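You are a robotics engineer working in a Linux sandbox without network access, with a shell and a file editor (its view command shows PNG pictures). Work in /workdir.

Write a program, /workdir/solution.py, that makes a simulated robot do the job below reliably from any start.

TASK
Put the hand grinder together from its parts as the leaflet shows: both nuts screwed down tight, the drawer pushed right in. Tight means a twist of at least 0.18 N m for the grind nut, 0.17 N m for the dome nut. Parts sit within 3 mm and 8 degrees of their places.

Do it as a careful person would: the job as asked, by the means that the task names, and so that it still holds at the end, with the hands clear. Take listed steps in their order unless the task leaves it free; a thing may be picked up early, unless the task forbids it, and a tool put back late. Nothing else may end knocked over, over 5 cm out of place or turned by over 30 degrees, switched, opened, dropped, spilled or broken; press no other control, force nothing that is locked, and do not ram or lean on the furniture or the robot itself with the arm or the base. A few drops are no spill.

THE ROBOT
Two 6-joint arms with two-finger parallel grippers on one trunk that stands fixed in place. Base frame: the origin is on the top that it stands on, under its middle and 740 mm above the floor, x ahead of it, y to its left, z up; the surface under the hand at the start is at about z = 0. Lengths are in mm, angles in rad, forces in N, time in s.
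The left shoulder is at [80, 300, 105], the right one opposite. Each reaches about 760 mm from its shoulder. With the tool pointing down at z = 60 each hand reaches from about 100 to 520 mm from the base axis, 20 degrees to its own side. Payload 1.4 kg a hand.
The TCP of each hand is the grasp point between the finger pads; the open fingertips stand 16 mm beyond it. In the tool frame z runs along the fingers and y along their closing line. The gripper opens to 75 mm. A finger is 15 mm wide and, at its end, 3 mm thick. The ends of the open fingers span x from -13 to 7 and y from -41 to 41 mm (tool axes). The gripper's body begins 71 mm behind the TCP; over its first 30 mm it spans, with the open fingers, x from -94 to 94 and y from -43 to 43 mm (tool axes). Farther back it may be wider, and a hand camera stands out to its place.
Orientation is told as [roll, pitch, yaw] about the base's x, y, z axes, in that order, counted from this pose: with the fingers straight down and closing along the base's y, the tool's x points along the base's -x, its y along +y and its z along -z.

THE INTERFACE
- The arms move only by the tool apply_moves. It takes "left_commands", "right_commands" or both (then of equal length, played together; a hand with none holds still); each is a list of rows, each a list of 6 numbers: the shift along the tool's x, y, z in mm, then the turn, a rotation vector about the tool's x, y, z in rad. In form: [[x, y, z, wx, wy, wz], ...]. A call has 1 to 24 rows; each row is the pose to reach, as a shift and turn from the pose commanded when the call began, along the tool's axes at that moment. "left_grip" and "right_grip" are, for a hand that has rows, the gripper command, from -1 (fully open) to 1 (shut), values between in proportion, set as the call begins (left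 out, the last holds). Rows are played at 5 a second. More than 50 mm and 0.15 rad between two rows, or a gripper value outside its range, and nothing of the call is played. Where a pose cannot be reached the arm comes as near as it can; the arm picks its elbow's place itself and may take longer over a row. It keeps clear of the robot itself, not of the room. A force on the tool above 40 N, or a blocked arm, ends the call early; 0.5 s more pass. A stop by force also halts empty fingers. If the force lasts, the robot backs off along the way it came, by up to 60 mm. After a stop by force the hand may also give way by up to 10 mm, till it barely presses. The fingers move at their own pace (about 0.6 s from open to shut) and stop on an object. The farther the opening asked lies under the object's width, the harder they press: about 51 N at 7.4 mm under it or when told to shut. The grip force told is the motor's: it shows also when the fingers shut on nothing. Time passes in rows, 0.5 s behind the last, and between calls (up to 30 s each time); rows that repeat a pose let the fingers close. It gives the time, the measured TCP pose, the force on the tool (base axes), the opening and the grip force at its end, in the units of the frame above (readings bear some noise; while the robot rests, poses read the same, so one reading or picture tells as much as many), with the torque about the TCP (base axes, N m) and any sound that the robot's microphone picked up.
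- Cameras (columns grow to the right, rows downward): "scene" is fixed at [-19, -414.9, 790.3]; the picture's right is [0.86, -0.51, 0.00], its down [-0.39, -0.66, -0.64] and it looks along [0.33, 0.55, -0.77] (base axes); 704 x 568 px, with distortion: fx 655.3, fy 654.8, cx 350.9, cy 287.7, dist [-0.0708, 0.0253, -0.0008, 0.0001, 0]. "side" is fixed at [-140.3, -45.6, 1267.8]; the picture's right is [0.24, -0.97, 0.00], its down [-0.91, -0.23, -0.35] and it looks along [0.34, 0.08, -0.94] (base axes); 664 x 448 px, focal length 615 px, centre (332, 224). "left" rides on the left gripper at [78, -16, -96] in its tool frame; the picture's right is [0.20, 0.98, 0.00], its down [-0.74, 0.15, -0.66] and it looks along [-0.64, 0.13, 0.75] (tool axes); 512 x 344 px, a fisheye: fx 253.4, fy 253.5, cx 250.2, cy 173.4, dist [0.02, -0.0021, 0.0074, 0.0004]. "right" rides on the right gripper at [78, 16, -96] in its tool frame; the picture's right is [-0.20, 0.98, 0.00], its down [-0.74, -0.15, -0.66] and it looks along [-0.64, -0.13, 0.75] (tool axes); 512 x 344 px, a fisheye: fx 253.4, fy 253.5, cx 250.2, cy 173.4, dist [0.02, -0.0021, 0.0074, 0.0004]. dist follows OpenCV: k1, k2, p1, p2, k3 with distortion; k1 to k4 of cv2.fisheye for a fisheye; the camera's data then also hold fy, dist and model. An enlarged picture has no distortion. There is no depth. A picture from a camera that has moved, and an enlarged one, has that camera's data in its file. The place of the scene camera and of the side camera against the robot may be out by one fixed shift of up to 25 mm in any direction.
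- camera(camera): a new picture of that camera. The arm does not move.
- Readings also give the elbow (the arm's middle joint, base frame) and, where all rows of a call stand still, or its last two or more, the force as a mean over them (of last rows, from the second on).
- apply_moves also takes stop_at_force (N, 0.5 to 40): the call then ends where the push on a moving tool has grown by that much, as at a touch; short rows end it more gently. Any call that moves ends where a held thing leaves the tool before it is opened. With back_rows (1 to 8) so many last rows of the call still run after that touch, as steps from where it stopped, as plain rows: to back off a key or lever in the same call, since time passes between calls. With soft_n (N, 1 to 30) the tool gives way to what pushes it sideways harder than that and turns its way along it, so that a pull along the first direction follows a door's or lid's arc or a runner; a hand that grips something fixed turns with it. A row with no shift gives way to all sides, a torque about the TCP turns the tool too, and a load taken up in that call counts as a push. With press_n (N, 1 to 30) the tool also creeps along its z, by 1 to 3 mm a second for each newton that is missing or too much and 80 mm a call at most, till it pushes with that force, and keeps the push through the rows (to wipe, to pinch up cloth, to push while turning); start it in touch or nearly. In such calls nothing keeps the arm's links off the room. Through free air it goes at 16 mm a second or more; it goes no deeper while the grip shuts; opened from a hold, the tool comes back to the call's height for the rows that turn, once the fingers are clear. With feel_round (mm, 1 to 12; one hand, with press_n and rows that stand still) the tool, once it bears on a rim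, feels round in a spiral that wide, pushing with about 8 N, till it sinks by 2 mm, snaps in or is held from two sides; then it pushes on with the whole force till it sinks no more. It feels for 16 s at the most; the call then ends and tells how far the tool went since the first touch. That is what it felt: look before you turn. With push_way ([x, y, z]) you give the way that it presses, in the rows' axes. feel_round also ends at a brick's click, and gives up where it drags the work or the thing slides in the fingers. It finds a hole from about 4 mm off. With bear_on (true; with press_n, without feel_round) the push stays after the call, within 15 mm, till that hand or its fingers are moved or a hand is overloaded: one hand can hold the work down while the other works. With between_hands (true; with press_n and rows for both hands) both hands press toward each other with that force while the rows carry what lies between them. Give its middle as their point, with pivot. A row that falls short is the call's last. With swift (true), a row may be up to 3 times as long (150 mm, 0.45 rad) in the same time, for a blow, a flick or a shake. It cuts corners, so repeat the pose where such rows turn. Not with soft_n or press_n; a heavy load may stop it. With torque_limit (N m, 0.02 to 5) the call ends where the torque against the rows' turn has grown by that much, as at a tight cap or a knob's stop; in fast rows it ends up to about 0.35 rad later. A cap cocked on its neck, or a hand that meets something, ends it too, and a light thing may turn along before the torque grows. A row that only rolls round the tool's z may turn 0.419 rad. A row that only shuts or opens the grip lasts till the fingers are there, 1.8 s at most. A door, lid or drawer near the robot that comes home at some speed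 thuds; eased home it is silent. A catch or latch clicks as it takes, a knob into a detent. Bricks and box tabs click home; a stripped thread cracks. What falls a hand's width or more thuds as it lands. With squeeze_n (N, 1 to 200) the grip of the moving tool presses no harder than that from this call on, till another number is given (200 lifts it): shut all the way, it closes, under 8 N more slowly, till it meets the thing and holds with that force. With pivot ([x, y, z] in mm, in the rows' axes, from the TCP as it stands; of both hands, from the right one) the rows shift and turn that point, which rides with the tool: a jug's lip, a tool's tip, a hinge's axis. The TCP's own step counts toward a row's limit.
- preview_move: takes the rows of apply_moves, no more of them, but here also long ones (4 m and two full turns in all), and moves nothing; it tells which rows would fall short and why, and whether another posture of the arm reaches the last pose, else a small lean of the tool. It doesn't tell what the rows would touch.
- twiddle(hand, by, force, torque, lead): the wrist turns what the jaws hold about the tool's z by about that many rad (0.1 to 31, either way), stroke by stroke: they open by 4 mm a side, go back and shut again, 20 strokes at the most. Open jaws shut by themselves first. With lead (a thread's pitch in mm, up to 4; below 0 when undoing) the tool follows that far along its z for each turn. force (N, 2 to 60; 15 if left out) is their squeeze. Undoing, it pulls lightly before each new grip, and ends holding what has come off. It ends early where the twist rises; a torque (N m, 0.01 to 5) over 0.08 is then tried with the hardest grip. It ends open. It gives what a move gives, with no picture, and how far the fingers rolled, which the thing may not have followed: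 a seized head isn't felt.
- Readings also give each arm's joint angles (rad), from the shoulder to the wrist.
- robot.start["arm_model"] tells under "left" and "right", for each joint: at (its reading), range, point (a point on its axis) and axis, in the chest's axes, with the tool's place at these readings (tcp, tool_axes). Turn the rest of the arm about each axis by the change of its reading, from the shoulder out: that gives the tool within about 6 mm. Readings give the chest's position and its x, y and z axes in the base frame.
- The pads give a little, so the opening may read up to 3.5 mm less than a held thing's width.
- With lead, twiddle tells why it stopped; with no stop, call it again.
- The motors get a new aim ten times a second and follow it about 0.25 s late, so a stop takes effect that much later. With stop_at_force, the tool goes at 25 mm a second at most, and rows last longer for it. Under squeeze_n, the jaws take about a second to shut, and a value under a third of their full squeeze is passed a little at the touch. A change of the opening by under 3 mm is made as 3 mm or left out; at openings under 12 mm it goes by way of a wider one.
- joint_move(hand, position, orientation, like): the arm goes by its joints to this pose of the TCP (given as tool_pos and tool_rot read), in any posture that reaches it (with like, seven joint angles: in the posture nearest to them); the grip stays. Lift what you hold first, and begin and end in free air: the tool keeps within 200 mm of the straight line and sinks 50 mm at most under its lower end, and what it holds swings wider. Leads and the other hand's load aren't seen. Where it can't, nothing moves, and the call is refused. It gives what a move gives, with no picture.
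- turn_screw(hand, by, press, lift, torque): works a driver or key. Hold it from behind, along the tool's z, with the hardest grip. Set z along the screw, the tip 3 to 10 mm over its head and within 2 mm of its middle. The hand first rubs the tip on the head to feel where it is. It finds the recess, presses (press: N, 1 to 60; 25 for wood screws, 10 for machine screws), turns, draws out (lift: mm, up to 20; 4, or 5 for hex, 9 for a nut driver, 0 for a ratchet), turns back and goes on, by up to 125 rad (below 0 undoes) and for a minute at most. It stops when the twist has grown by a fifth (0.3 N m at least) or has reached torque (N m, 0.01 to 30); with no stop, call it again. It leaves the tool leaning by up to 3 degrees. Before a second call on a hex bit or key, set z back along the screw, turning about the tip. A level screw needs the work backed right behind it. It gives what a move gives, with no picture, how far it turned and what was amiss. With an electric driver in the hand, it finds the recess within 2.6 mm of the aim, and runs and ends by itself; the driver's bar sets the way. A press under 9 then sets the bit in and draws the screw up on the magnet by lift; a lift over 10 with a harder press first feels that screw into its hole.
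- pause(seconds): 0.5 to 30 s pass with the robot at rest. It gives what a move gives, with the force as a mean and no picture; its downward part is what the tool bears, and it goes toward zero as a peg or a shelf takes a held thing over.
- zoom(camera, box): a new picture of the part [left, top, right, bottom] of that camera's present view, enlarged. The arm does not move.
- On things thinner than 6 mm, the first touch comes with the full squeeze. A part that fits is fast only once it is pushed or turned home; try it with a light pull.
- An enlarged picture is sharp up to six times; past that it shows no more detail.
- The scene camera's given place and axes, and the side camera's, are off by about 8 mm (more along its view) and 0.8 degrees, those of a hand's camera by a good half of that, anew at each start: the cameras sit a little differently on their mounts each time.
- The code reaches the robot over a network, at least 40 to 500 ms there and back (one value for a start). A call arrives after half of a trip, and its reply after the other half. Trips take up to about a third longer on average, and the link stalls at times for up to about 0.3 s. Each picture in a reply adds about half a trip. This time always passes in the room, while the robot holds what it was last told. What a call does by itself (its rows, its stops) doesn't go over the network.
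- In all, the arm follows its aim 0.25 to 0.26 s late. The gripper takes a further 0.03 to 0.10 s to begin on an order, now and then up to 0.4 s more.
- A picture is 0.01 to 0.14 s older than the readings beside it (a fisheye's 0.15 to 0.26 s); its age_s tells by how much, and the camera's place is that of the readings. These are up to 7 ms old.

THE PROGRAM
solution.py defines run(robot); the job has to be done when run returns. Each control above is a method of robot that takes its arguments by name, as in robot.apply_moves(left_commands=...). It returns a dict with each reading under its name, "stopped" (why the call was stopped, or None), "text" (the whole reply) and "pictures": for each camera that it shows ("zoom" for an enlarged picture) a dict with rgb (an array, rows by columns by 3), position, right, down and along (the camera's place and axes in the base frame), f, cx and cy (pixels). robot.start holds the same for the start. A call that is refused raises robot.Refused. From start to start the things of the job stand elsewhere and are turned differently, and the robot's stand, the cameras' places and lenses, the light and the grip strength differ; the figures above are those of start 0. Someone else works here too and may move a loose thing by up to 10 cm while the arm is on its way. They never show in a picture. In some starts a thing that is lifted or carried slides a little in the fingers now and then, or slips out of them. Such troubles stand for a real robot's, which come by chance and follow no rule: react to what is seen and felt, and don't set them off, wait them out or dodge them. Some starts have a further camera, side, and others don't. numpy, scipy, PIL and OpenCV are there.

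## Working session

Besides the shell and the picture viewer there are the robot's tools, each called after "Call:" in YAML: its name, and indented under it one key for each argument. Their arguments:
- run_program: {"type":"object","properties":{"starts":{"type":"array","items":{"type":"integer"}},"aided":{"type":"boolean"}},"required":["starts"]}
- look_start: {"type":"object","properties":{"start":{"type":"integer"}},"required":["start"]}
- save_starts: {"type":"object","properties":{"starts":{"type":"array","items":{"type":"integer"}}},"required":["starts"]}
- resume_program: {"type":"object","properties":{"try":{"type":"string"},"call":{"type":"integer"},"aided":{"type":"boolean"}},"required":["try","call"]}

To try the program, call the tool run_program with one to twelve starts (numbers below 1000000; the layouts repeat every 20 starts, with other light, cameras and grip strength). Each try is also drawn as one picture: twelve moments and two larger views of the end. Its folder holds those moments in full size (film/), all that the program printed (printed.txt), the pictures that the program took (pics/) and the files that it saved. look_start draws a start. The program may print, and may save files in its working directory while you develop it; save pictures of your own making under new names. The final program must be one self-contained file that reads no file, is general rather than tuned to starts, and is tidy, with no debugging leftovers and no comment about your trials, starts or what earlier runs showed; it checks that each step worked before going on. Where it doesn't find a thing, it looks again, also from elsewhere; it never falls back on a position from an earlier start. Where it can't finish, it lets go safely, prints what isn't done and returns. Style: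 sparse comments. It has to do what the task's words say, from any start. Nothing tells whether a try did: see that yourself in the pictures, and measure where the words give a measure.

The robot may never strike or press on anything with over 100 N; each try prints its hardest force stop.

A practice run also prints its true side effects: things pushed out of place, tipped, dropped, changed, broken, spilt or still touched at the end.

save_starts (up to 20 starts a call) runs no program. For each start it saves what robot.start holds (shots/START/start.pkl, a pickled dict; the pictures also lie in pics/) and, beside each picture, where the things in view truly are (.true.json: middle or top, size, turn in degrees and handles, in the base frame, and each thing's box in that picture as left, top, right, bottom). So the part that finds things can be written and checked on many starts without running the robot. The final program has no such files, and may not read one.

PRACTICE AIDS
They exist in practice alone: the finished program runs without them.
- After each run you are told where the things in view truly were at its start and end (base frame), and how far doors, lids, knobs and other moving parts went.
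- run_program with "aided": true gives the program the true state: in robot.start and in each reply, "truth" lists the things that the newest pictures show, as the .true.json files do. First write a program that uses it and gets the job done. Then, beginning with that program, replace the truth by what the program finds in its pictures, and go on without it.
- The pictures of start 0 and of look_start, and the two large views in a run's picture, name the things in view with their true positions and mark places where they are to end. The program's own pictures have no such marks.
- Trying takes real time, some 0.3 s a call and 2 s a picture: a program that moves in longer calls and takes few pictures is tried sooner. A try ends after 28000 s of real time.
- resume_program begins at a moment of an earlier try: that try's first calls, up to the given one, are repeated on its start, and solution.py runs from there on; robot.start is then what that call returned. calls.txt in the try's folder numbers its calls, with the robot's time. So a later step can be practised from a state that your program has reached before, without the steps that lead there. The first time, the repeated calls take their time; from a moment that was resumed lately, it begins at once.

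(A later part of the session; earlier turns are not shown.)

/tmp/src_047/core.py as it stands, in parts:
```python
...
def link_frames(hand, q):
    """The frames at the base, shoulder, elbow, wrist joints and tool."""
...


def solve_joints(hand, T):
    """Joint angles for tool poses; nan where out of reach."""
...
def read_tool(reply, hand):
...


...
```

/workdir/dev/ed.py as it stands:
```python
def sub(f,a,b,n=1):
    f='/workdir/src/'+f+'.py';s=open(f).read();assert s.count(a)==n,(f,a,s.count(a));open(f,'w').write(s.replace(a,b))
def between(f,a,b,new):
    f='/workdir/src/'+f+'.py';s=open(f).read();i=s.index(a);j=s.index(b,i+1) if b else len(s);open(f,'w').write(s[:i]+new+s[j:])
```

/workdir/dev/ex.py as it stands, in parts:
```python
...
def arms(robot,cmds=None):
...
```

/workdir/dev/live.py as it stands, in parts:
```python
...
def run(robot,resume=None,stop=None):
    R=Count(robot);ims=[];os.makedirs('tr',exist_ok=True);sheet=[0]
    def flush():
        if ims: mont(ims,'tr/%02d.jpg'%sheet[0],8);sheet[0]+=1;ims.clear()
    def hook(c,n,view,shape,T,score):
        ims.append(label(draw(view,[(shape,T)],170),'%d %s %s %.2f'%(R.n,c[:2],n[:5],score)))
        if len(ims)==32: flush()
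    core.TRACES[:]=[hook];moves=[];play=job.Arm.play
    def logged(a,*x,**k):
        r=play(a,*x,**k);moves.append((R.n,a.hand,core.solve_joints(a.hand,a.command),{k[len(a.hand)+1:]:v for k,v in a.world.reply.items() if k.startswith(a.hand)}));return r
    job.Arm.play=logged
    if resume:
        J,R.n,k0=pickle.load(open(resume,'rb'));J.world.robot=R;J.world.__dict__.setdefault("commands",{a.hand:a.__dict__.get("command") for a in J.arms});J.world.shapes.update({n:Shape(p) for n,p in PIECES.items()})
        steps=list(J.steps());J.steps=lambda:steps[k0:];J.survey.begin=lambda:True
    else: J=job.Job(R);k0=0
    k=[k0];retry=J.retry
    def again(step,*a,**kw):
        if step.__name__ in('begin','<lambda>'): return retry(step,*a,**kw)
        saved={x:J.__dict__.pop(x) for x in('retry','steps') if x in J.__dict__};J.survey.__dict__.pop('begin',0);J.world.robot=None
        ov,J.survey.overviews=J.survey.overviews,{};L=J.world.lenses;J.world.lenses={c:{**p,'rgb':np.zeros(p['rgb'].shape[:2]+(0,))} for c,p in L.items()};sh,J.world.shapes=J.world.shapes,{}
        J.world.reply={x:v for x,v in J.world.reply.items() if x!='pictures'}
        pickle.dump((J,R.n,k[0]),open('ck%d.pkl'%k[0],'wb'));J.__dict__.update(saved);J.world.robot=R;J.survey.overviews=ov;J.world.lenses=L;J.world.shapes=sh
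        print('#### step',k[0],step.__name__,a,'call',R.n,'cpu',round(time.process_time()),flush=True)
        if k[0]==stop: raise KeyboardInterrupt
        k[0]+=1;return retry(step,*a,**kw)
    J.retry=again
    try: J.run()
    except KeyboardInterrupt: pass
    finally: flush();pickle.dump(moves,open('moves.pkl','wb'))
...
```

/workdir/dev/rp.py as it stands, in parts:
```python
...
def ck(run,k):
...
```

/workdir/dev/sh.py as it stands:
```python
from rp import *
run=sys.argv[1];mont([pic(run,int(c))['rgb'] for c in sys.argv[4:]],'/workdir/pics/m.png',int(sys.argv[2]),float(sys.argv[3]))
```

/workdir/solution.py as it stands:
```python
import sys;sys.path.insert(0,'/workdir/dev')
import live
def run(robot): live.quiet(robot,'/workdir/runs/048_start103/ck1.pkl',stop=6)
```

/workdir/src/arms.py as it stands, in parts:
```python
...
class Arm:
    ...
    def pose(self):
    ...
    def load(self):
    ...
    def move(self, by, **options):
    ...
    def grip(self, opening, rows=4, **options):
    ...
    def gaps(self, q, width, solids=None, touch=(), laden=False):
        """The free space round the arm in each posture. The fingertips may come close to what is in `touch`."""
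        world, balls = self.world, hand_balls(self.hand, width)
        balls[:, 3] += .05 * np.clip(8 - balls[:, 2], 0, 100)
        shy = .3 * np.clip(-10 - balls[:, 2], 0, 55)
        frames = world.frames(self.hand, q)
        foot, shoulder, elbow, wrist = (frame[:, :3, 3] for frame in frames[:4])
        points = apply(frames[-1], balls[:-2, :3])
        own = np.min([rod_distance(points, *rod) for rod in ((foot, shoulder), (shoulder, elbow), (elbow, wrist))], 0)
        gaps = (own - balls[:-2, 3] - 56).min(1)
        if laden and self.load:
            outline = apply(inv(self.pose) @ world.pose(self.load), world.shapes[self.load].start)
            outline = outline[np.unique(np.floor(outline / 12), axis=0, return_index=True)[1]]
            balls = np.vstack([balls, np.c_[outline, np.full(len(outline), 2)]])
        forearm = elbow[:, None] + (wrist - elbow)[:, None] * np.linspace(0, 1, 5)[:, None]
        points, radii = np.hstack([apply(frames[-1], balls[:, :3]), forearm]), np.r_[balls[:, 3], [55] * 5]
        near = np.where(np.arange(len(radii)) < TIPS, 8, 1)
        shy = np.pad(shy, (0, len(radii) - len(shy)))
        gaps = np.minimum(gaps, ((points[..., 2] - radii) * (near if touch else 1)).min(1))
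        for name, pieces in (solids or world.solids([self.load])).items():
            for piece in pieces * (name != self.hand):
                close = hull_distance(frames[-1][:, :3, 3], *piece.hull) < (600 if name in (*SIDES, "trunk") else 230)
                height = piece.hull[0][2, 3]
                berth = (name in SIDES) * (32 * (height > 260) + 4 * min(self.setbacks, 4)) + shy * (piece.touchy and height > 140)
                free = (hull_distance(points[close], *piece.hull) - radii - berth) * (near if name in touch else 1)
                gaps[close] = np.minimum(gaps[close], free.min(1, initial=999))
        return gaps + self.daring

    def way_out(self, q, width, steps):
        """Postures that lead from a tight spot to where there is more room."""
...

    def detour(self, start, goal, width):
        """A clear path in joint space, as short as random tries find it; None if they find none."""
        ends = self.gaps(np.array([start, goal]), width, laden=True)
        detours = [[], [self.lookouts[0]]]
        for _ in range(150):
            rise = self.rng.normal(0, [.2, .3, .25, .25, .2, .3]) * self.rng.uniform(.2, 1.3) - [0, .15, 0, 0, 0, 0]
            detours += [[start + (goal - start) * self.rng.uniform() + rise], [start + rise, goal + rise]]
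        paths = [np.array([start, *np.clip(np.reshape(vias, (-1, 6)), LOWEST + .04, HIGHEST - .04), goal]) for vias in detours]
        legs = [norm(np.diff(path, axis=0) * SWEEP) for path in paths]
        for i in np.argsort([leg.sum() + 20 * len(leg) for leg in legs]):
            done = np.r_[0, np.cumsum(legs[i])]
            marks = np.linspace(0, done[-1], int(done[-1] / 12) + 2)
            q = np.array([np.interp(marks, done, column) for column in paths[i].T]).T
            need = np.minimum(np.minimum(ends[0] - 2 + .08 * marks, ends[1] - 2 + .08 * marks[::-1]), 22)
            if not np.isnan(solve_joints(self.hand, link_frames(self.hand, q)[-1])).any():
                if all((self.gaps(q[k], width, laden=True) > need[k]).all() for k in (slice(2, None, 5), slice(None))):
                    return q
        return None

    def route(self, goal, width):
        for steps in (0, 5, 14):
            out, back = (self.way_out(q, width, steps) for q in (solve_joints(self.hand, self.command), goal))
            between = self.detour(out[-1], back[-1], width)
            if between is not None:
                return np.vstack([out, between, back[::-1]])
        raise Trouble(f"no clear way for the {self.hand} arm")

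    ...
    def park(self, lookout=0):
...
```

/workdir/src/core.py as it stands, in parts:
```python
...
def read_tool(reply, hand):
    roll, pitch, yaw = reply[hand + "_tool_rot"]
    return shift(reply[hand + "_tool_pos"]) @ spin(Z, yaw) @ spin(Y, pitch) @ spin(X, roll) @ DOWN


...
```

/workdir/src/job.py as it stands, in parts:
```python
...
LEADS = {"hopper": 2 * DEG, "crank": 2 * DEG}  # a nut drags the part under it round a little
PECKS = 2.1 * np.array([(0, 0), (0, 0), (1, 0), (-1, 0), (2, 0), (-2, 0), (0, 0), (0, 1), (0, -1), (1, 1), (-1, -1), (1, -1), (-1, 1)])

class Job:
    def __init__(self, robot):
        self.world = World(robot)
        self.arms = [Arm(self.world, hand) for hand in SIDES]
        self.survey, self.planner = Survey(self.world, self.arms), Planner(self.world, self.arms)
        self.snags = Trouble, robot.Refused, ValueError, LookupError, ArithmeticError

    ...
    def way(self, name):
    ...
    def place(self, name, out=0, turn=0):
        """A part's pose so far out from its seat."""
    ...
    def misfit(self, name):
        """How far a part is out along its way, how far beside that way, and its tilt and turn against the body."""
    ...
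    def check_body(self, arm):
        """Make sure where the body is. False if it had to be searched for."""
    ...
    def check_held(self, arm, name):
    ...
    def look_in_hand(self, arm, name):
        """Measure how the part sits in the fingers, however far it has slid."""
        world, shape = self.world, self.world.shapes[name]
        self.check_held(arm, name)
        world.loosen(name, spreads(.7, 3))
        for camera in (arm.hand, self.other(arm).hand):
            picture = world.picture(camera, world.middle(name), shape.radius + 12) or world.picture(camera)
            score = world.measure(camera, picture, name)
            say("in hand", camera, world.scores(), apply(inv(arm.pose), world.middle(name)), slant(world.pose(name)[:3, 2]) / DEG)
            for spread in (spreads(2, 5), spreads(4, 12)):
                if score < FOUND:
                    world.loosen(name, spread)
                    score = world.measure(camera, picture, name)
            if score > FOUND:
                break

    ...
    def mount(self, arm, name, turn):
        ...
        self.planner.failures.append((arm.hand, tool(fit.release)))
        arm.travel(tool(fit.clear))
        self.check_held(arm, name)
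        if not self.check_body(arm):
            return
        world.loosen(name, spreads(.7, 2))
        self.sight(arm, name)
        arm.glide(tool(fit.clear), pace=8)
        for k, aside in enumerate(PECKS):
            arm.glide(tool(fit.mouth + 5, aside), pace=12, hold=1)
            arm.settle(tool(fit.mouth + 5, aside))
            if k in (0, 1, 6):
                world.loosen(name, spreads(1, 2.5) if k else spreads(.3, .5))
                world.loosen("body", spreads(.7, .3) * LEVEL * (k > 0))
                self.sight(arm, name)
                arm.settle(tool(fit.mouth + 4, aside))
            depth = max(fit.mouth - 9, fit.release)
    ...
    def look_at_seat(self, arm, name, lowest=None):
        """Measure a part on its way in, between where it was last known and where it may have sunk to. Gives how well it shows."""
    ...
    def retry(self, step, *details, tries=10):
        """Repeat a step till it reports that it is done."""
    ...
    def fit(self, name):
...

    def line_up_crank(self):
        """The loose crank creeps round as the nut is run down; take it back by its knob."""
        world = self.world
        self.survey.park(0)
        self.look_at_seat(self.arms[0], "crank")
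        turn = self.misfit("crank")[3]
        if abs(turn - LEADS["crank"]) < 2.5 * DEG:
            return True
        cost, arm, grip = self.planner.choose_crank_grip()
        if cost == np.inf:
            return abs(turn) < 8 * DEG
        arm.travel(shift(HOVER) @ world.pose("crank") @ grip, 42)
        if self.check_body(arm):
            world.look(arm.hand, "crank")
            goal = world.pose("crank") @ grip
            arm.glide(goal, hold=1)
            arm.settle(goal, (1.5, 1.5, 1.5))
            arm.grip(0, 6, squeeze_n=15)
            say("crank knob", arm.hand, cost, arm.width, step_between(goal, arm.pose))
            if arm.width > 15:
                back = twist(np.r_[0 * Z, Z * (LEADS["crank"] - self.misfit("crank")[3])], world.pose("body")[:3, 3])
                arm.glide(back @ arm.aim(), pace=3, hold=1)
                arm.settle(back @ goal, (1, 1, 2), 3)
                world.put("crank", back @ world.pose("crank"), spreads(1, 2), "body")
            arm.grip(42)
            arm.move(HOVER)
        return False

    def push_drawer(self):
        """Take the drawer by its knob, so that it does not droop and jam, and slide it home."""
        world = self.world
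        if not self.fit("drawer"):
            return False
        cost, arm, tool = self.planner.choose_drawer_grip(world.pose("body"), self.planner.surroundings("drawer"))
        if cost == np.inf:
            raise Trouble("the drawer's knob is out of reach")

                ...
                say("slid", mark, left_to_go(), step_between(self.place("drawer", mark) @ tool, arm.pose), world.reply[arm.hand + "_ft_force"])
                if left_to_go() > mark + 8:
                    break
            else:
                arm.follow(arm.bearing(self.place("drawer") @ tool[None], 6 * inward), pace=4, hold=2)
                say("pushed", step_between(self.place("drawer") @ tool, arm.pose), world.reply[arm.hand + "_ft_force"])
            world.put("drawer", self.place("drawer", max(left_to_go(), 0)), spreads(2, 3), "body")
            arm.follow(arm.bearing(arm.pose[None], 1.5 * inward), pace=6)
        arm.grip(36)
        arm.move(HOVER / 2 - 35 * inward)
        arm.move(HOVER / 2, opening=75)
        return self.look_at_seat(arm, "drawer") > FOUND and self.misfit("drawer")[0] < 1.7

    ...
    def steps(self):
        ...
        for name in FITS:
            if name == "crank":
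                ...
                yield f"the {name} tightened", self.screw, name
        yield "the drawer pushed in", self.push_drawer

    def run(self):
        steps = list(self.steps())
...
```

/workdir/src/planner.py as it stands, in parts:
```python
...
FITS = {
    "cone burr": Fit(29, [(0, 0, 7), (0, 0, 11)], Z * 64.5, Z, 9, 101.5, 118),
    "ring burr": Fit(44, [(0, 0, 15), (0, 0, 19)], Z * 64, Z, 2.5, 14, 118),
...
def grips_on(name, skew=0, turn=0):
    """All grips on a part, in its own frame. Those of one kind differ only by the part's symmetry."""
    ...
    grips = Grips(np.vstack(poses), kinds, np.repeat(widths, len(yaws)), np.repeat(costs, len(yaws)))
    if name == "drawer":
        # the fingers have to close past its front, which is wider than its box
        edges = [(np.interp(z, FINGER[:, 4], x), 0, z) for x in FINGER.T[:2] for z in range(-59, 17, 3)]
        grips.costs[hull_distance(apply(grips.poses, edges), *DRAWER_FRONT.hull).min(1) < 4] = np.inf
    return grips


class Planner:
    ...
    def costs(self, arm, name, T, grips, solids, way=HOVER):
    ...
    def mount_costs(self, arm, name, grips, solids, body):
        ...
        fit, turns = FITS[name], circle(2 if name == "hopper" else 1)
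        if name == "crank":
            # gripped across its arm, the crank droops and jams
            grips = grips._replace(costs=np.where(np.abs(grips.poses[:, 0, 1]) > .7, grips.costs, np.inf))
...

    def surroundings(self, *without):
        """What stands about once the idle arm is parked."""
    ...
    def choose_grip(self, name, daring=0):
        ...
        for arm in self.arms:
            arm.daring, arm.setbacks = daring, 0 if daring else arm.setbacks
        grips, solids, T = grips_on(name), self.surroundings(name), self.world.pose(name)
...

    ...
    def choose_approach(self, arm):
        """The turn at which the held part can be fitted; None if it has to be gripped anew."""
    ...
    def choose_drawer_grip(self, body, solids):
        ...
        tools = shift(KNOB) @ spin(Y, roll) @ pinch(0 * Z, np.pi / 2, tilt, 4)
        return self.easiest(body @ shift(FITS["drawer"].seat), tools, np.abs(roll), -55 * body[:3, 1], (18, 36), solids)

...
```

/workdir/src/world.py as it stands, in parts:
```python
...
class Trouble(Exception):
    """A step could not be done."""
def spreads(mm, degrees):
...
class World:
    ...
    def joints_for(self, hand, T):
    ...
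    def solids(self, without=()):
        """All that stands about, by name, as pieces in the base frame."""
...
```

```bash
cd /workdir/dev; cat > t29.py <<'E'
from rp import *
J=ck('048_start103',1);w=J.world;P=J.planner;name='cone burr';M=pickle.load(open('/workdir/runs/056_start103/moves.pkl','rb'))
for m in M: print(m[0],m[1],m[2],m[3]['tool_pos'],m[3]['width'])
arm=J.arms[1];i=[k for k,m in enumerate(M) if 20<m[3]['width']<30];w.joints['right']=solve_joints('right',read_tool({'right_'+k:v for k,v in M[i[0]][3].items()},'right'))
w.put(name,w.pose(name),spreads(1,1),'right');q=M[i[1]][2];w.joints['right']=q;w.commands['right']=link_frames('right',q)[-1];arm.setbacks=0
turn=P.choose_approach(arm);goal=w.joints_for('right',J.place(name,118,turn)@inv(w.pose(name))@arm.pose);print(q,goal,arm.gaps(np.array([q,goal]),28,laden=True))
line=q+(goal-q)*np.linspace(0,1,21)[:,None];S=w.solids([name])
for k in S: 
    g=arm.gaps(line,28,{k:S[k]},laden=True)
    if g.min()<30: print(k,g.round())
o=arm.way_out(q,28,14);print(arm.gaps(o,28,laden=True).round());o=arm.way_out(goal,28,14);print(arm.gaps(o,28,laden=True).round())
E
python3 t29.py
```

```text
49 left [ 0.45 -0.6   1.7   1.35  0.85 -1.8 ] [276.5, 233.0, 375.3] 75.0
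50 right [ 1.36  0.74  1.01  0.71 -0.31 -0.74] [156.5, 270.1, 109.3] 45.1
53 left [ 0.45 -0.6   1.7   1.35  0.85 -1.8 ] [276.5, 233.0, 375.3] 75.0
54 right [ 1.37  0.78  0.94  0.76 -0.33 -0.8 ] [153.4, 274.3, 105.8] 45.1
55 right [ 1.32  0.84  0.96  0.76 -0.58 -1.19] [148.3, 280.4, 80.6] 45.1
57 right [ 1.32  0.96  0.79  0.95 -0.58 -1.33] [147.2, 277.8, 59.0] 45.1
59 right [ 1.31  0.95  0.87  0.85 -0.64 -1.32] [143.7, 279.3, 40.4] 45.1
60 right [ 1.31  0.95  0.88  0.84 -0.65 -1.33] [145.8, 280.3, 40.3] 45.1
61 right [ 1.31  0.95  0.89  0.83 -0.65 -1.33] [147.0, 279.9, 40.4] 45.1
62 right [ 1.31  0.95  0.9   0.83 -0.65 -1.32] [146.6, 279.6, 38.4] 45.1
63 right [ 1.31  0.95  0.9   0.83 -0.65 -1.32] [146.6, 279.6, 38.3] 45.1
64 right [ 1.31  0.94  0.9   0.82 -0.65 -1.32] [146.9, 280.9, 38.0] 45.1
65 right [ 1.31  0.94  0.9   0.82 -0.65 -1.32] [145.4, 279.9, 40.1] 27.7
66 right [ 1.31  0.96  0.69  1.02 -0.65 -1.32] [145.7, 278.0, 86.0] 27.7
69 left [ 0.45 -0.55  1.58  1.42  0.85 -1.8 ] [276.3, 233.0, 396.1] 75.0
70 right [ 1.31  0.96  0.69  1.02 -0.65 -1.32] [145.7, 278.0, 86.1] 27.7
73 left [ 0.45 -0.55  1.58  1.42  0.85 -1.8 ] [276.2, 233.2, 396.3] 75.0
74 right [ 1.31  0.96  0.69  1.02 -0.65 -1.32] [145.7, 278.0, 86.1] 27.7
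77 left [ 0.45 -0.55  1.58  1.42  0.85 -1.8 ] [276.2, 233.2, 396.3] 75.0
78 right [ 1.31  0.96  0.69  1.02 -0.65 -1.32] [145.7, 278.0, 86.1] 27.7
81 left [ 0.45 -0.55  1.58  1.42  0.85 -1.8 ] [276.2, 233.2, 396.3] 75.0
82 right [ 1.31  0.96  0.69  1.02 -0.65 -1.32] [145.7, 278.0, 86.1] 27.7
87 left [ 0.45 -0.55  1.58  1.42  0.85 -1.8 ] [276.2, 233.2, 396.3] 75.0
88 right [ 1.32  0.98  0.77  1.07 -0.7  -1.25] [126.7, 249.8, 43.8] 27.7
91 left [ 0.45 -0.55  1.58  1.42  0.85 -1.8 ] [276.2, 233.2, 396.3] 75.0
92 right [ 1.32  0.98  0.77  1.07 -0.7  -1.25] [126.7, 249.8, 43.8] 27.7
95 left [ 0.45 -0.55  1.58  1.42  0.85 -1.8 ] [276.2, 233.2, 396.3] 75.0
96 right [ 1.32  0.98  0.77  1.07 -0.7  -1.25] [126.7, 249.8, 43.8] 27.7
99 left [ 0.45 -0.55  1.58  1.42  0.85 -1.8 ] [276.2, 233.2, 396.3] 75.0
100 right [ 1.32  0.98  0.77  1.07 -0.7  -1.25] [126.7, 249.8, 43.8] 27.7
101 right [ 1.37 -0.22  2.37  0.94  0.55 -1.84] [225.8, -110.9, 84.7] 27.7
103 right [ 1.35 -0.14  2.49  0.74  0.54 -1.85] [227.8, -108.9, 42.5] 27.7
104 right [ 1.36 -0.13  2.5   0.74  0.54 -1.84] [228.1, -109.1, 40.0] 27.7
105 right [ 1.36 -0.13  2.5   0.74  0.54 -1.84] [227.8, -108.9, 40.0] 41.8
106 right [ 1.36 -0.22  2.37  0.95  0.54 -1.84] [227.2, -111.4, 83.9] 41.8
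108 left [ 0.45 -0.6   1.7   1.35  0.85 -1.8 ] [276.7, 233.3, 377.5] 75.0
110 right [-0.45 -0.6   1.7   1.35 -0.85  1.8 ] [281.5, -235.7, 374.6] 74.8
[ 1.31  0.96  0.69  1.02 -0.65 -1.32] [0.9  0.07 1.71 0.26 0.16 0.06] [-14.09  14.56]
left [-14. -18. -20. -21. -18. -12.  -8. -10.  -7.   0.   6.  11.  13.  17.  22.  29.  37.  49.  62.  72.  72.]
body [42. 50. 57. 60. 57. 56. 57. 59. 62. 62. 62. 64. 62. 58. 56. 48. 40. 24. 11.  9. 15.]
[-14.  -5.  -1.   1.   2.   3.   4.   5.   6.   8.   9.  10.  11.  11.  11.]
[15. 33. 46. 46. 46. 46. 46. 46. 46. 46. 46. 46. 46. 46. 46.]
```

```bash
cd /workdir/dev; cat > t30.py <<'E'
from rp import *
J=ck('048_start103',1);w=J.world;P=J.planner;name='cone burr';arm=J.arms[1];T=w.pose(name);arm.setbacks=0
for st in [(.45,-.6,1.7,1.35,.85,-1.8),(1.0,-.5,1.5,1.35,.6,-1.8),(1.3,-.35,1.4,1.35,.6,-1.8),(1.3,-.1,1.0,1.35,.6,-1.8),(1.6,-.2,1.2,1.4,.85,-1.8),(1.6,0,1,1.4,.85,-1.8),(2,0,1,1.4,.85,-1.8)]:
    J.arms[0].lookouts[0]=st;S=P.surroundings(name);F=link_frames('left',np.array(st))
    c=np.array([P.costs(arm,name,T,grips_on(name,s),S) for s in (0,.15,-.15)])
    print(st,F[2][:3,3].round(),F[3][:3,3].round(),F[-1][:3,3].round(),c.min(1),np.isfinite(c).sum(1))
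E
python3 t30.py
```

```text
(0.45, -0.6, 1.7, 1.35, 0.85, -1.8) [-56. 244. 323.] [116. 327. 487.] [277. 234. 377.] [inf inf inf] [0 0 0]
(1.0, -0.5, 1.5, 1.35, 0.6, -1.8) [  2. 210. 337.] [ 96. 357. 520.] [281. 405. 395.] [ inf  inf 4.07] [0 0 2]
(1.3, -0.35, 1.4, 1.35, 0.6, -1.8) [ 41. 232. 353.] [ 90. 408. 527.] [250. 502. 396.] [ inf  inf 4.07] [0 0 2]
(1.3, -0.1, 1.0, 1.35, 0.6, -1.8) [ 58. 294. 368.] [100. 443. 567.] [265. 555. 457.] [ inf  inf 4.07] [0 0 2]
(1.6, -0.2, 1.2, 1.4, 0.85, -1.8) [ 61. 268. 364.] [ 56. 441. 547.] [206. 555. 442.] [ inf  inf 4.07] [0 0 2]
(1.6, 0, 1, 1.4, 0.85, -1.8) [ 59. 320. 369.] [ 54. 494. 552.] [204. 608. 447.] [3.73 2.53 4.07] [1 3 2]
(2, 0, 1, 1.4, 0.85, -1.8) [ 52. 318. 369.] [-21. 476. 552.] [ 73. 640. 447.] [3.73 2.53 4.07] [1 3 2]
```

```bash
cd /workdir; cat > /tmp/e.py <<'E'
from ed import *
sub('arms','def detour(self, start, goal, width):','def detour(self, start, goal, width, widening):')
sub('arms','ends[0] - 2 + .08 * marks, ends[1] - 2 + .08 * marks[::-1]','ends[0] - 2 + widening * marks, ends[1] - 2 + widening * marks[::-1]')
sub('arms','for steps in (0, 5, 14):','for steps, widening in ((0, .08), (5, .08), (14, .08), (14, .01), (4, .02)):')
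sub('arms','self.detour(out[-1], back[-1], width)','self.detour(out[-1], back[-1], width, widening)')
sub('arms','(32 * (height > 260) + 4 * min(self.setbacks, 4))','((32 if height > 260 else 6) + 4 * min(self.setbacks, 4))')
sub('planner','daring, 0 if daring else arm.setbacks','daring, arm.setbacks * (daring < 8)')
E
PYTHONPATH=dev python3 /tmp/e.py; cd dev; sed -i '/^for m in M: print/d' t29.py; cat >> t29.py <<'E'
for sb in (0,2,2,3):
    arm.setbacks=sb
    try: p=arm.route(goal,28);print(len(p),arm.gaps(p,28,laden=True).round()[::4])
    except Trouble as e: print(e)
E
python3 t29.py | tail -4; cat t5.py
```

```text
83 [-14.  -1.   7.  10.  11.  11.  14.  18.  22.  24.  21.  19.  24.  23.  22.  39.  39.  55.  55.  55.  55.]
85 [-22. -20.  -7.   2.  -6.   0.   9.  18.  28.  32.  31.  32.  42.  53.  67.  73.  72.  71.  72.  72.  46.  15.]
80 [-22.  -9.  -3.   2.   5.   5.   6.  13.  24.  38.  46.  43.  36.  27.  32.  26.  50.  50.  50.  50.]
69 [-26. -11.  -9.  -6.  -1.   4.  12.  23.  24.  26.  27.  44.  37.  33.  25.  35.  52.  15.]
from s2 import *
from planner import *
import planner
planner.say=lambda *a:None
def setup(s):
    w=pickle.load(open(f'../data/w{s}.pkl','rb'));Arm.take_command=lambda self:None;A=[Arm(w,h) for h in SIDES]
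    for n in PARTS:
        if n in w.anchors: w.put(n,w.laid(n,w.pose(n)),spreads(1,1))
    return w,A,Planner(w,A)
def f(s):
    w,A,P=setup(s);t0=time.time();a=P.choose_turn();out=[f'{s} turn {a/DEG:.0f} ({time.time()-t0:.0f}s)'];w.put('body',w.pose('body')@spin(Z,a),spreads(1,1))
    for n,fit in FITS.items():
        o=n[:4]+':'
        try:
          for k in range(4):
            if n not in w.anchors: o+='missing';break
            arm,G,wd=P.choose_grip(n);T=w.pose(n);q0=w.joints[arm.hand];w.joints[arm.hand]=w.joints_for(arm.hand,T@G);w.widths[arm.hand]=wd-1;w.put(n,T,spreads(1,1),arm.hand)
            turn=P.choose_approach(arm);rest=P.choose_rest(arm) if turn is None else None;o+=f'{arm.hand[0]}{slant(-G[:3,2])/DEG:.0f}/{slant(-(T@G)[:3,2])/DEG:.0f}'+('F' if wd!=fit.width else '')
            w.joints[arm.hand]=q0
            if rest is None: break
            w.put(n,rest,spreads(1,1));o+=f'>({rest[0,3]:.0f},{rest[1,3]:.0f})'
        except Trouble as e: o+='FAIL '+str(e)
        w.put(n,w.pose('body')@shift(fit.seat),spreads(1,1),'body')
        if 'nut' in n:
            sol=P.surroundings(n);arm,tilt,yaws=P.widest_arc(apply(w.pose(n),Z*(7 if n[0]=='g' else 8.5)),(.55,.7,.85),(fit.width,fit.width+14),sol)
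            o+=f' arc {arm and arm.hand[0]} {tilt} {np.ptp(yaws) if len(yaws) else 0:.1f}'
        out.append(o)
    print(*out,f'{time.time()-t0:.0f}s',flush=True)
if __name__=='__main__': par(f,[int(a) for a in sys.argv[1:]])
```

```bash
cd /workdir/dev; python3 -c "
from rp import *
M=pickle.load(open('/workdir/runs/048_start111/moves.pkl','rb'))
for m in M:
    if m[0]>440 and m[1]=='right' and m[3]['width']<37 and m[3]['tool_pos'][2]>150: print(m[0],link_frames('right',m[2])[-1][:3,3].round(1),m[3]['tool_pos'],m[3]['width'],m[3]['ft_force'],m[2] if m[0]%8==0 else '')
" | head -50
```

```text
445 [423.7  17.8 215.1] [421.4, 17.8, 210.9] 21.7 [0.4, 0.2, -0.3] 
450 [422.1  15.2 215.9] [421.1, 15.2, 207.0] 21.7 [4.0, 5.5, 0.5] 
451 [422.   15.5 204.9] [420.7, 14.4, 201.4] 21.7 [-0.8, 0.8, 1.7] 
452 [422.9  16.3 207.3] [421.8, 14.8, 201.7] 21.7 [-3.1, -0.5, 1.9] 
453 [423.1  16.9 209.5] [421.7, 15.0, 202.2] 21.7 [-0.5, 0.0, -0.9] 
454 [423.3  17.3 211.4] [421.7, 15.0, 202.3] 21.7 [-1.1, -0.8, -1.5] 
455 [423.6  17.7 213.2] [422.2, 15.3, 203.8] 21.7 [-0.9, -0.8, -1.1] 
456 [423.4  17.9 213.9] [422.4, 15.7, 204.3] 21.7 [-0.2, -0.3, -1.3] [ 0.79 -0.02  2.19 -0.49  0.23  0.04]
460 [423.4  18.  205. ] [422.8, 15.2, 199.9] 21.7 [2.2, 2.8, 0.7] 
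461 [421.4  16.  205.6] [421.1, 16.2, 197.9] 21.7 [1.6, 1.0, -1.9] 
462 [421.   15.4 198.9] [421.0, 15.4, 198.9] 21.7 [0.3, 0.6, -0.4] 
463 [421.3  15.9 203.6] [420.9, 15.4, 198.8] 21.7 [-0.8, -0.4, -1.7] 
464 [421.7  16.3 208.3] [421.7, 15.3, 200.5] 21.7 [0.3, 0.5, -1.2] [ 0.8  -0.02  2.2  -0.5   0.23  0.03]
465 [421.6  16.9 211.8] [422.2, 15.9, 204.5] 21.7 [0.5, 0.7, -0.7] 
466 [421.1  17.  212.5] [422.3, 15.4, 205.7] 21.7 [0.3, 0.1, -1.2] 
470 [419.6  17.  212.1] [419.4, 16.4, 206.6] 21.7 [1.3, 1.5, 0.0] 
471 [420.   16.5 210.9] [420.0, 16.4, 206.4] 21.7 [-0.6, 1.4, -1.6] 
472 [420.   15.9 209.9] [420.3, 15.7, 206.4] 21.7 [0.8, 0.9, -0.2] [ 0.78 -0.03  2.23 -0.54  0.18  0.01]
473 [419.8  15.8 208.8] [419.7, 14.6, 203.5] 21.7 [0.0, 1.2, 0.6] 
474 [420.   16.5 209.8] [419.1, 14.9, 201.6] 21.7 [-0.2, -0.7, -2.1] 
475 [419.9  16.5 204.1] [420.0, 16.2, 202.1] 21.7 [-0.1, -1.7, 1.2] 
476 [418.3  14.4 205.8] [418.7, 13.6, 199.7] 21.7 [0.1, 1.9, -2.0] 
477 [418.   15.  210.1] [417.6, 13.9, 202.0] 21.7 [0.6, 0.1, -1.3] 
478 [418.5  15.4 212.7] [418.4, 13.6, 204.0] 21.7 [1.6, 0.0, -1.4] 
479 [418.4  16.  214. ] [419.0, 14.3, 206.8] 21.7 [0.8, 0.2, -0.8] 
480 [417.9  16.2 213.2] [418.3, 15.1, 206.6] 21.7 [2.7, 1.3, 1.7] [ 0.79 -0.04  2.23 -0.53  0.18  0.01]
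481 [417.9  16.3 202.4] [418.2, 15.1, 201.4] 21.7 [-0.1, -0.4, 1.0] 
482 [421.8  16.8 205.8] [420.7, 15.4, 201.7] 21.7 [-2.7, -2.4, -1.5] 
483 [422.6  17.8 208.5] [421.5, 16.5, 203.8] 21.7 [-1.1, -0.8, -0.5] 
484 [422.9  18.1 209.8] [421.4, 18.0, 206.4] 21.7 [-2.5, -2.5, -1.1] 
485 [423.2  17.3 209.3] [422.5, 16.7, 206.6] 21.7 [-0.5, 0.7, -0.6] 
486 [423.1  17.4 198.4] [422.3, 17.5, 198.9] 21.7 [0.1, 0.6, 0.2] 
487 [423.1  17.5 195.4] [422.9, 16.5, 198.6] 21.7 [-3.2, -2.1, -0.7] 
488 [423.1  17.5 195.4] [422.6, 17.0, 198.5] 35.7 [-0.6, 0.5, 0.5] [ 0.78  0.    2.25 -0.58  0.18  0.02]
489 [423.2  17.3 214.4] [424.2, 17.2, 211.4] 35.7 [-0.5, 0.2, -2.9] 
```

```bash
cd /workdir; cat > /tmp/e.py <<'E'
from ed import *
sub('job','''            self.check_held(arm, name)
            say("peck",''','''            if self.misfit(name)[0] > (fit.mouth + depth) / 2 - .7:
                arm.move(-4 * self.way(name), pace=2, hold=1)  # the joints' friction alone may have held it back
            self.check_held(arm, name)
            say("peck",''')
sub('job','for k, aside in enumerate(PECKS):','for k, aside in enumerate(PECKS * (.8 if name == "dome nut" else 2.1)):')
sub('job','PECKS = 2.1 * np.array','PECKS = np.array')
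E
PYTHONPATH=dev python3 /tmp/e.py; cd dev; python3 -c "
from rp import *
M=pickle.load(open('/workdir/runs/048_start111/moves.pkl','rb'))
print([(m[0],m[3]['width']) for m in M if 285<m[0]<400 and m[1]=='left'][:70])"; awk '$1>298 && $1<372 && ($4=="zoom"||$4=="camera"){printf "%s ",$1}' ../runs/048_start111/calls.txt
```

```text
[(286, 38.8), (288, 38.8), (290, 38.8), (291, 38.8), (292, 38.8), (293, 21.3), (294, 20.6), (296, 20.6), (298, 20.6), (299, 20.6), (300, 34.6), (301, 34.6), (303, 74.9), (318, 39.9), (320, 39.9), (322, 39.9), (324, 39.9), (325, 39.9), (326, 39.5), (327, 39.5), (328, 39.5), (329, 39.9), (330, 0.0), (331, 14.0), (332, 14.0), (334, 38.8), (336, 38.8), (338, 38.8), (340, 38.8), (341, 39.2), (342, 39.2), (343, 39.2), (344, 39.2), (345, 39.2), (346, 17.1), (347, 31.1), (348, 31.1), (350, 39.2), (352, 39.2), (354, 39.2), (355, 39.2), (356, 39.2), (357, 39.2), (358, 39.2), (359, 39.2), (360, 0.0), (361, 14.0), (362, 14.0), (364, 38.8), (366, 38.8), (368, 38.8), (370, 38.8), (371, 38.8), (372, 38.8), (373, 39.2), (374, 39.2), (375, 38.8), (376, 0.0), (377, 14.0), (378, 14.0), (380, 38.8), (382, 38.8), (384, 38.8), (386, 38.8), (387, 38.8), (388, 38.8), (389, 38.8), (390, 22.0), (391, 22.0), (394, 22.0)]
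302 304 305 306 307 308 309 310 311 312 313 314 315 316 319 321 323 335 337 339 351 353 365 367 369 
```

```bash
cd /workdir/dev; python3 sh.py 048_start111 5 .6 297 302 305 321 323 335 339 351 353 369
```

```text
(no output)
```

View /workdir/pics/m.png

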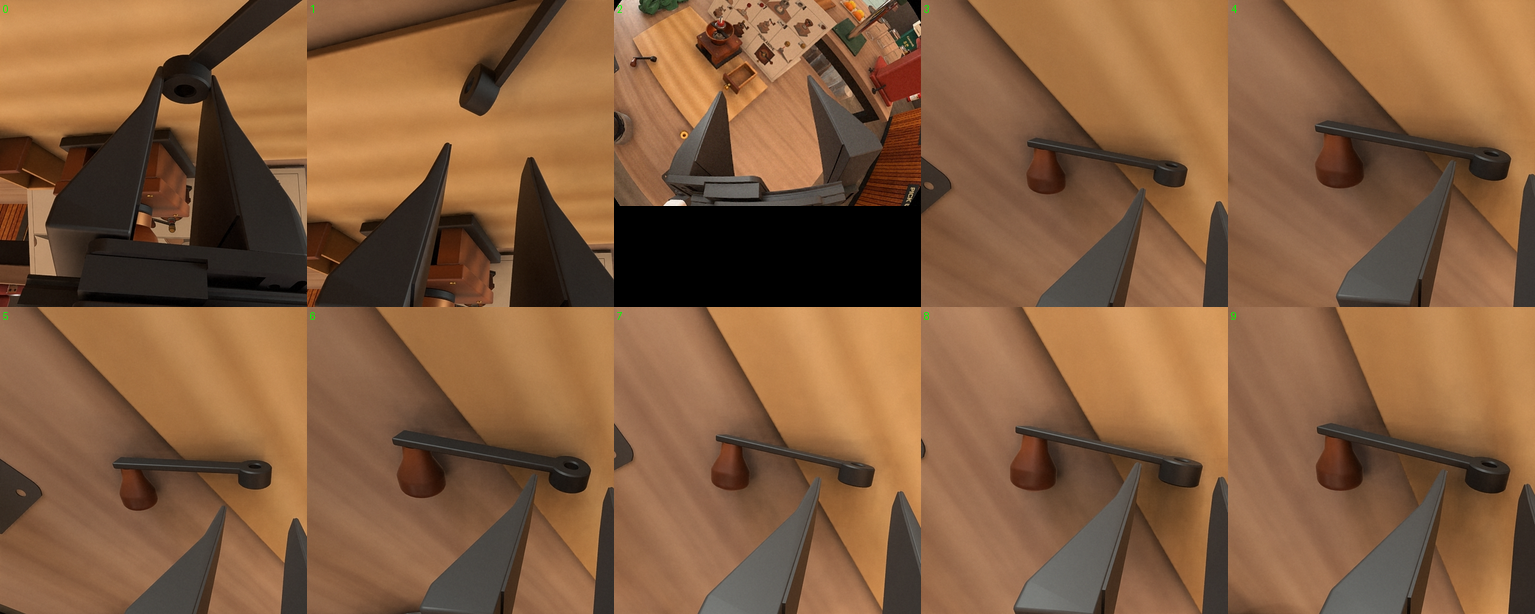

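```bash
cd /workdir; for d in runs/03[6-9]_* runs/04[0-8]_*; do [ -f $d/log.txt ] && awk -v n=$(basename $d) '/#### step/{p=index($0,"fit (\x27crank")} p&&/^grip/{g=substr($3,1,1) int($8)"/"int($10)"("$6")"} p&&/^width/{s=s" "g"w"$2} p&&/^found crank/{s=s" F"int($NF)} p&&/^peck/{s=s" p"} END{if(s)print substr(n,1,3) " " substr(n,10),s}' $d/log.txt; done | cut -c1-200
```

```text
037 41  l0/0(inf)w22.0 l40/40(1.12)w22.0 p
037 51  l40/40(2.7)w22.1 p
039 48  l30/30(inf)w22.0 l30/30(1.69)w22.0 p
039 53  l10/4(inf)w22.2 r40/39(1.03)w22.2 p
039 59  l40/39(1.52)w22.0 p
039 63  r20/20(inf)w22.2 r40/40(1.46)w22.0 p
039 67  r20/19(inf)w22.1 l40/39(1.08)w22.1 p
042 72  r30/30(inf)w22.0 r40/39(1.35)w22.0 p
042 74  r40/39(1.76)w22.1 l40/39(1.28)w22.1 p
042 75  r40/39(1.49)w22.0 p
042 76  l0/0(inf)w22.0 l30/30(1.4)w22.0 p
042 77  r40/39(1.18)w22.1 p
042 78  r40/39(1.28)w22.1 p
042 82  l20/19(inf)w22.1 l40/40(1.15)w22.1 p
042 84  r90/14(2.97)w22.2 p p
042 86  r30/30(inf)w22.2 r40/40(1.06)w22.2 p
042 90  l30/30(1.78)w22.2 p
044 101  l0/0(inf)w22.3 l40/39(1.2)w22.1 p
044 80  l20/20(inf)w22.0 l40/40(1.18)w22.3 p p F54
044 84  r90/14(2.99)w22.2 p
044 89  l20/20(inf)w22.1 r30/29(1.77)w22.1 p r70/62(1.11)w23.5 p p p p p r70/59(1.11)w21.8 p p p p p p p p p p p p p p p r30/31(2.36)w22.1 p F7
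048 105  r20/20(inf)w22.1 r40/40(1.15)w22.1 p
048 111  l20/20(inf)w21.3 F79 l80/14(1.17)w0.0 l90/6(2.31)w17.1 l70/23(3.06)w0.0 l80/15(3.44)w0.0 F16 l40/37(2.22)w22.0 p
```

```bash
cd /workdir; cat > /tmp/e.py <<'E'
from ed import *
sub('job','''        self.snags = Trouble,''','''        self.crank_clamped_at = np.inf
        self.snags = Trouble,''')
sub('job','''    def line_up_crank(self):
        """The loose crank creeps round as the nut is run down; take it back by its knob."""
        world = self.world
        self.survey.park(0)
        self.look_at_seat(self.arms[0], "crank")
        turn = self.misfit("crank")[3]
''','''    def crank_turn(self):
        self.survey.park(0)
        if self.look_at_seat(self.arms[0], "crank") < FOUND and not self.check_body(self.arms[0]):
            raise Trouble("the body is not where it was")
        return self.misfit("crank")[3]

    def line_up_crank(self):
        """The loose crank creeps round as the nut is run down; take it back by its knob."""
        world, turn = self.world, self.crank_turn()
''')
sub('job','''    def push_drawer(self):''','''    def check_crank(self):
        """If the crank has been pushed round, it may have taken the dome nut with it."""
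        turn = self.crank_turn()
        if abs(turn) < 6.5 * DEG and turn < self.crank_clamped_at + 2.5 * DEG:
            self.crank_clamped_at = turn
            return True
        self.retry(self.line_up_crank)
        self.retry(self.screw, "dome nut")
        self.crank_clamped_at = np.inf
        return False

    def push_drawer(self):''')
sub('job','''            if name == "crank":
                yield "room made''','''            if name == "drawer":
                yield "the crank checked", self.check_crank
            if name == "crank":
                yield "room made''')
sub('job','''self.push_drawer
''','''self.push_drawer
        yield "the crank checked again", self.check_crank
''')
sub('job','arm.grip(36)','arm.grip(44)')
sub('planner','(18, 36)','(18, 42)')
E
PYTHONPATH=dev python3 /tmp/e.py; sed -i 's/endswith(.pushed in.)/endswith(("pushed in","checked again"))/' dev/sm.py; sed -i 's/J.world.robot=R;J.world.__dict__/J.world.robot=R;J.__dict__.setdefault("crank_clamped_at",np.inf);J.world.__dict__/' dev/live.py; cd dev; time python3 t5.py $(seq 20 35) 39 2>&1 | cut -c1-260
```

```text
20 turn 90 (4s) cone:l40/40 ring:l50/37 hopp:l40/40 grin:r30/30 arc r 0.85 2.4 lock:r30/30 cran:l20/20>(286,157)l40/40 dome:l40/40 arc l 0.85 2.2 draw:r10/10>(235,-79)l40/40 25s
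22 turn 0 (0s) cone:l40/40 ring:l50/38 hopp:l40/40 grin:l40/12 arc r 0.7 2.6 lock:l30/30 cran:l20/20>(332,156)l40/40 dome:r30/30 arc l 0.85 2.3 draw:r40/40>(265,165)l40/40 18s
21 turn 0 (0s) cone:l120/32>(290,-155)r60/30 ring:l40/40 hopp:l40/40 grin:l30/30 arc l 0.7 2.4 lock:l30/30 cran:l0/0>(243,24)l40/40 dome:l30/30 arc l 0.85 2.2 draw:r10/10>(310,-26)r50/50 62s
24 turn 0 (0s) cone:l40/40 ring:l40/40 hopp:l40/40 grin:r30/30 arc l 0.7 2.6 lock:l40/40 cran:l90/16 dome:r30/30 arc l 0.85 2.4 draw:l40/40 10s
25 turn 0 (0s) cone:l40/40 ring:r40/40 hopp:l40/40 grin:l30/30 arc r 0.85 2.4 lock:l30/30 cran:r10/10>(274,-83)r40/40 dome:l40/40 arc l 0.85 2.2 draw:r40/40 13s
23 turn 0 (0s) cone:l43/18 ring:l40/40 hopp:l40/40 grin:l30/30 arc l 0.7 2.6 lock:l30/30 cran:r20/20>(286,-112)r40/40 dome:missing arc l 0.85 2.4 draw:l40/40 49s
26 turn -120 (3s) cone:l40/40 ring:r40/40 hopp:l40/40 grin:l30/30 arc l 0.7 2.4 lock:l30/30 cran:l0/0>(228,156)r40/40 dome:l30/30 arc l 0.85 2.2 draw:l40/40>(250,105)r40/40 23s
27 turn 0 (0s) cone:r40/40 ring:l40/40 hopp:l40/40 grin:r40/40 arc l 0.85 2.4 lock:l40/40 cran:r30/30>(301,142)l40/40 dome:l40/28 arc l 0.85 2.2 draw:r9/8>(250,-79)l40/40 23s
28 turn 0 (0s) cone:l40/40 ring:l40/40 hopp:l40/40 grin:l30/30 arc l 0.7 2.4 lock:l30/30 cran:r80/8>(316,-62)r40/36>(202,120)l40/40 dome:l40/13 arc l 0.85 2.2 draw:r40/40 24s
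29 turn 0 (0s) cone:l40/15 ring:l40/40 hopp:l40/40 grin:r30/19 arc l 0.7 2.6 lock:l80/40 cran:l20/20>(175,72)r30/30 dome:r40/40 arc l 0.85 2.4 draw:r40/40 21s
31 turn 0 (0s) cone:l40/40 ring:r40/40 hopp:l40/40 grin:l30/30 arc l 0.85 2.4 lock:l30/30 cran:l40/40 dome:r130/20>(280,-115)r80/10 arc l 0.85 2.2 draw:r50/50 69s
32 turn 0 (0s) cone:r40/40 ring:l40/40 hopp:l40/40 grin:l30/30 arc l 0.7 2.4 lock:l30/30 cran:r20/20>(250,-132)r40/40 dome:l40/40 arc r 0.85 2.2 draw:l40/40 14s
33 turn 0 (0s) cone:l40/40 ring:l40/40 hopp:l40/40 grin:r40/40 arc l 0.7 2.6 lock:r40/40 cran:l10/4>(228,-24)r40/40 dome:l30/30 arc l 0.85 2.4 draw:l40/40>(269,-75)r40/40 19s
30 turn 90 (3s) cone:l140/40>(274,145)r70/25>(245,-110)r60/30 ring:l40/35 hopp:l40/40 grin:l30/30 arc l 0.7 2.6 lock:l30/30 cran:l30/30 dome:l30/30 arc l 0.85 2.3 draw:r40/40>(235,90)l40/40 107s
35 turn 0 (0s) cone:l40/40 ring:r50/38 hopp:missing grin:missing arc l 0.7 2.6 lock:l30/30 cran:r40/40 dome:l30/30 arc l 0.85 2.4 draw:missing 7s
34 turn 0 (0s) cone:l40/40 ring:r40/29 hopp:l40/40 grin:l40/21 arc l 0.85 2.5 lock:l30/30 cran:r40/40 dome:l40/40 arc l 0.85 2.3 draw:r40/40 9s
39 turn 0 (0s) cone:r30/9 ring:l40/40 hopp:l40/40 grin:l30/30 arc l 0.7 2.6 lock:l30/30 cran:l40/40 dome:l40/40 arc l 0.7 2.4 draw:l50/50 11s
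real	4m17.023s
user	8m15.958s
sys	0m4.603s
```

```bash
cd /workdir; dev/stub; cat solution.py; df -h /workdir | tail -1
```

```text
import sys;sys.path.insert(0,'/workdir/dev')
import live
def run(robot): live.quiet(robot)
/dev/vda        252G  6.9G   75G   9% /
```

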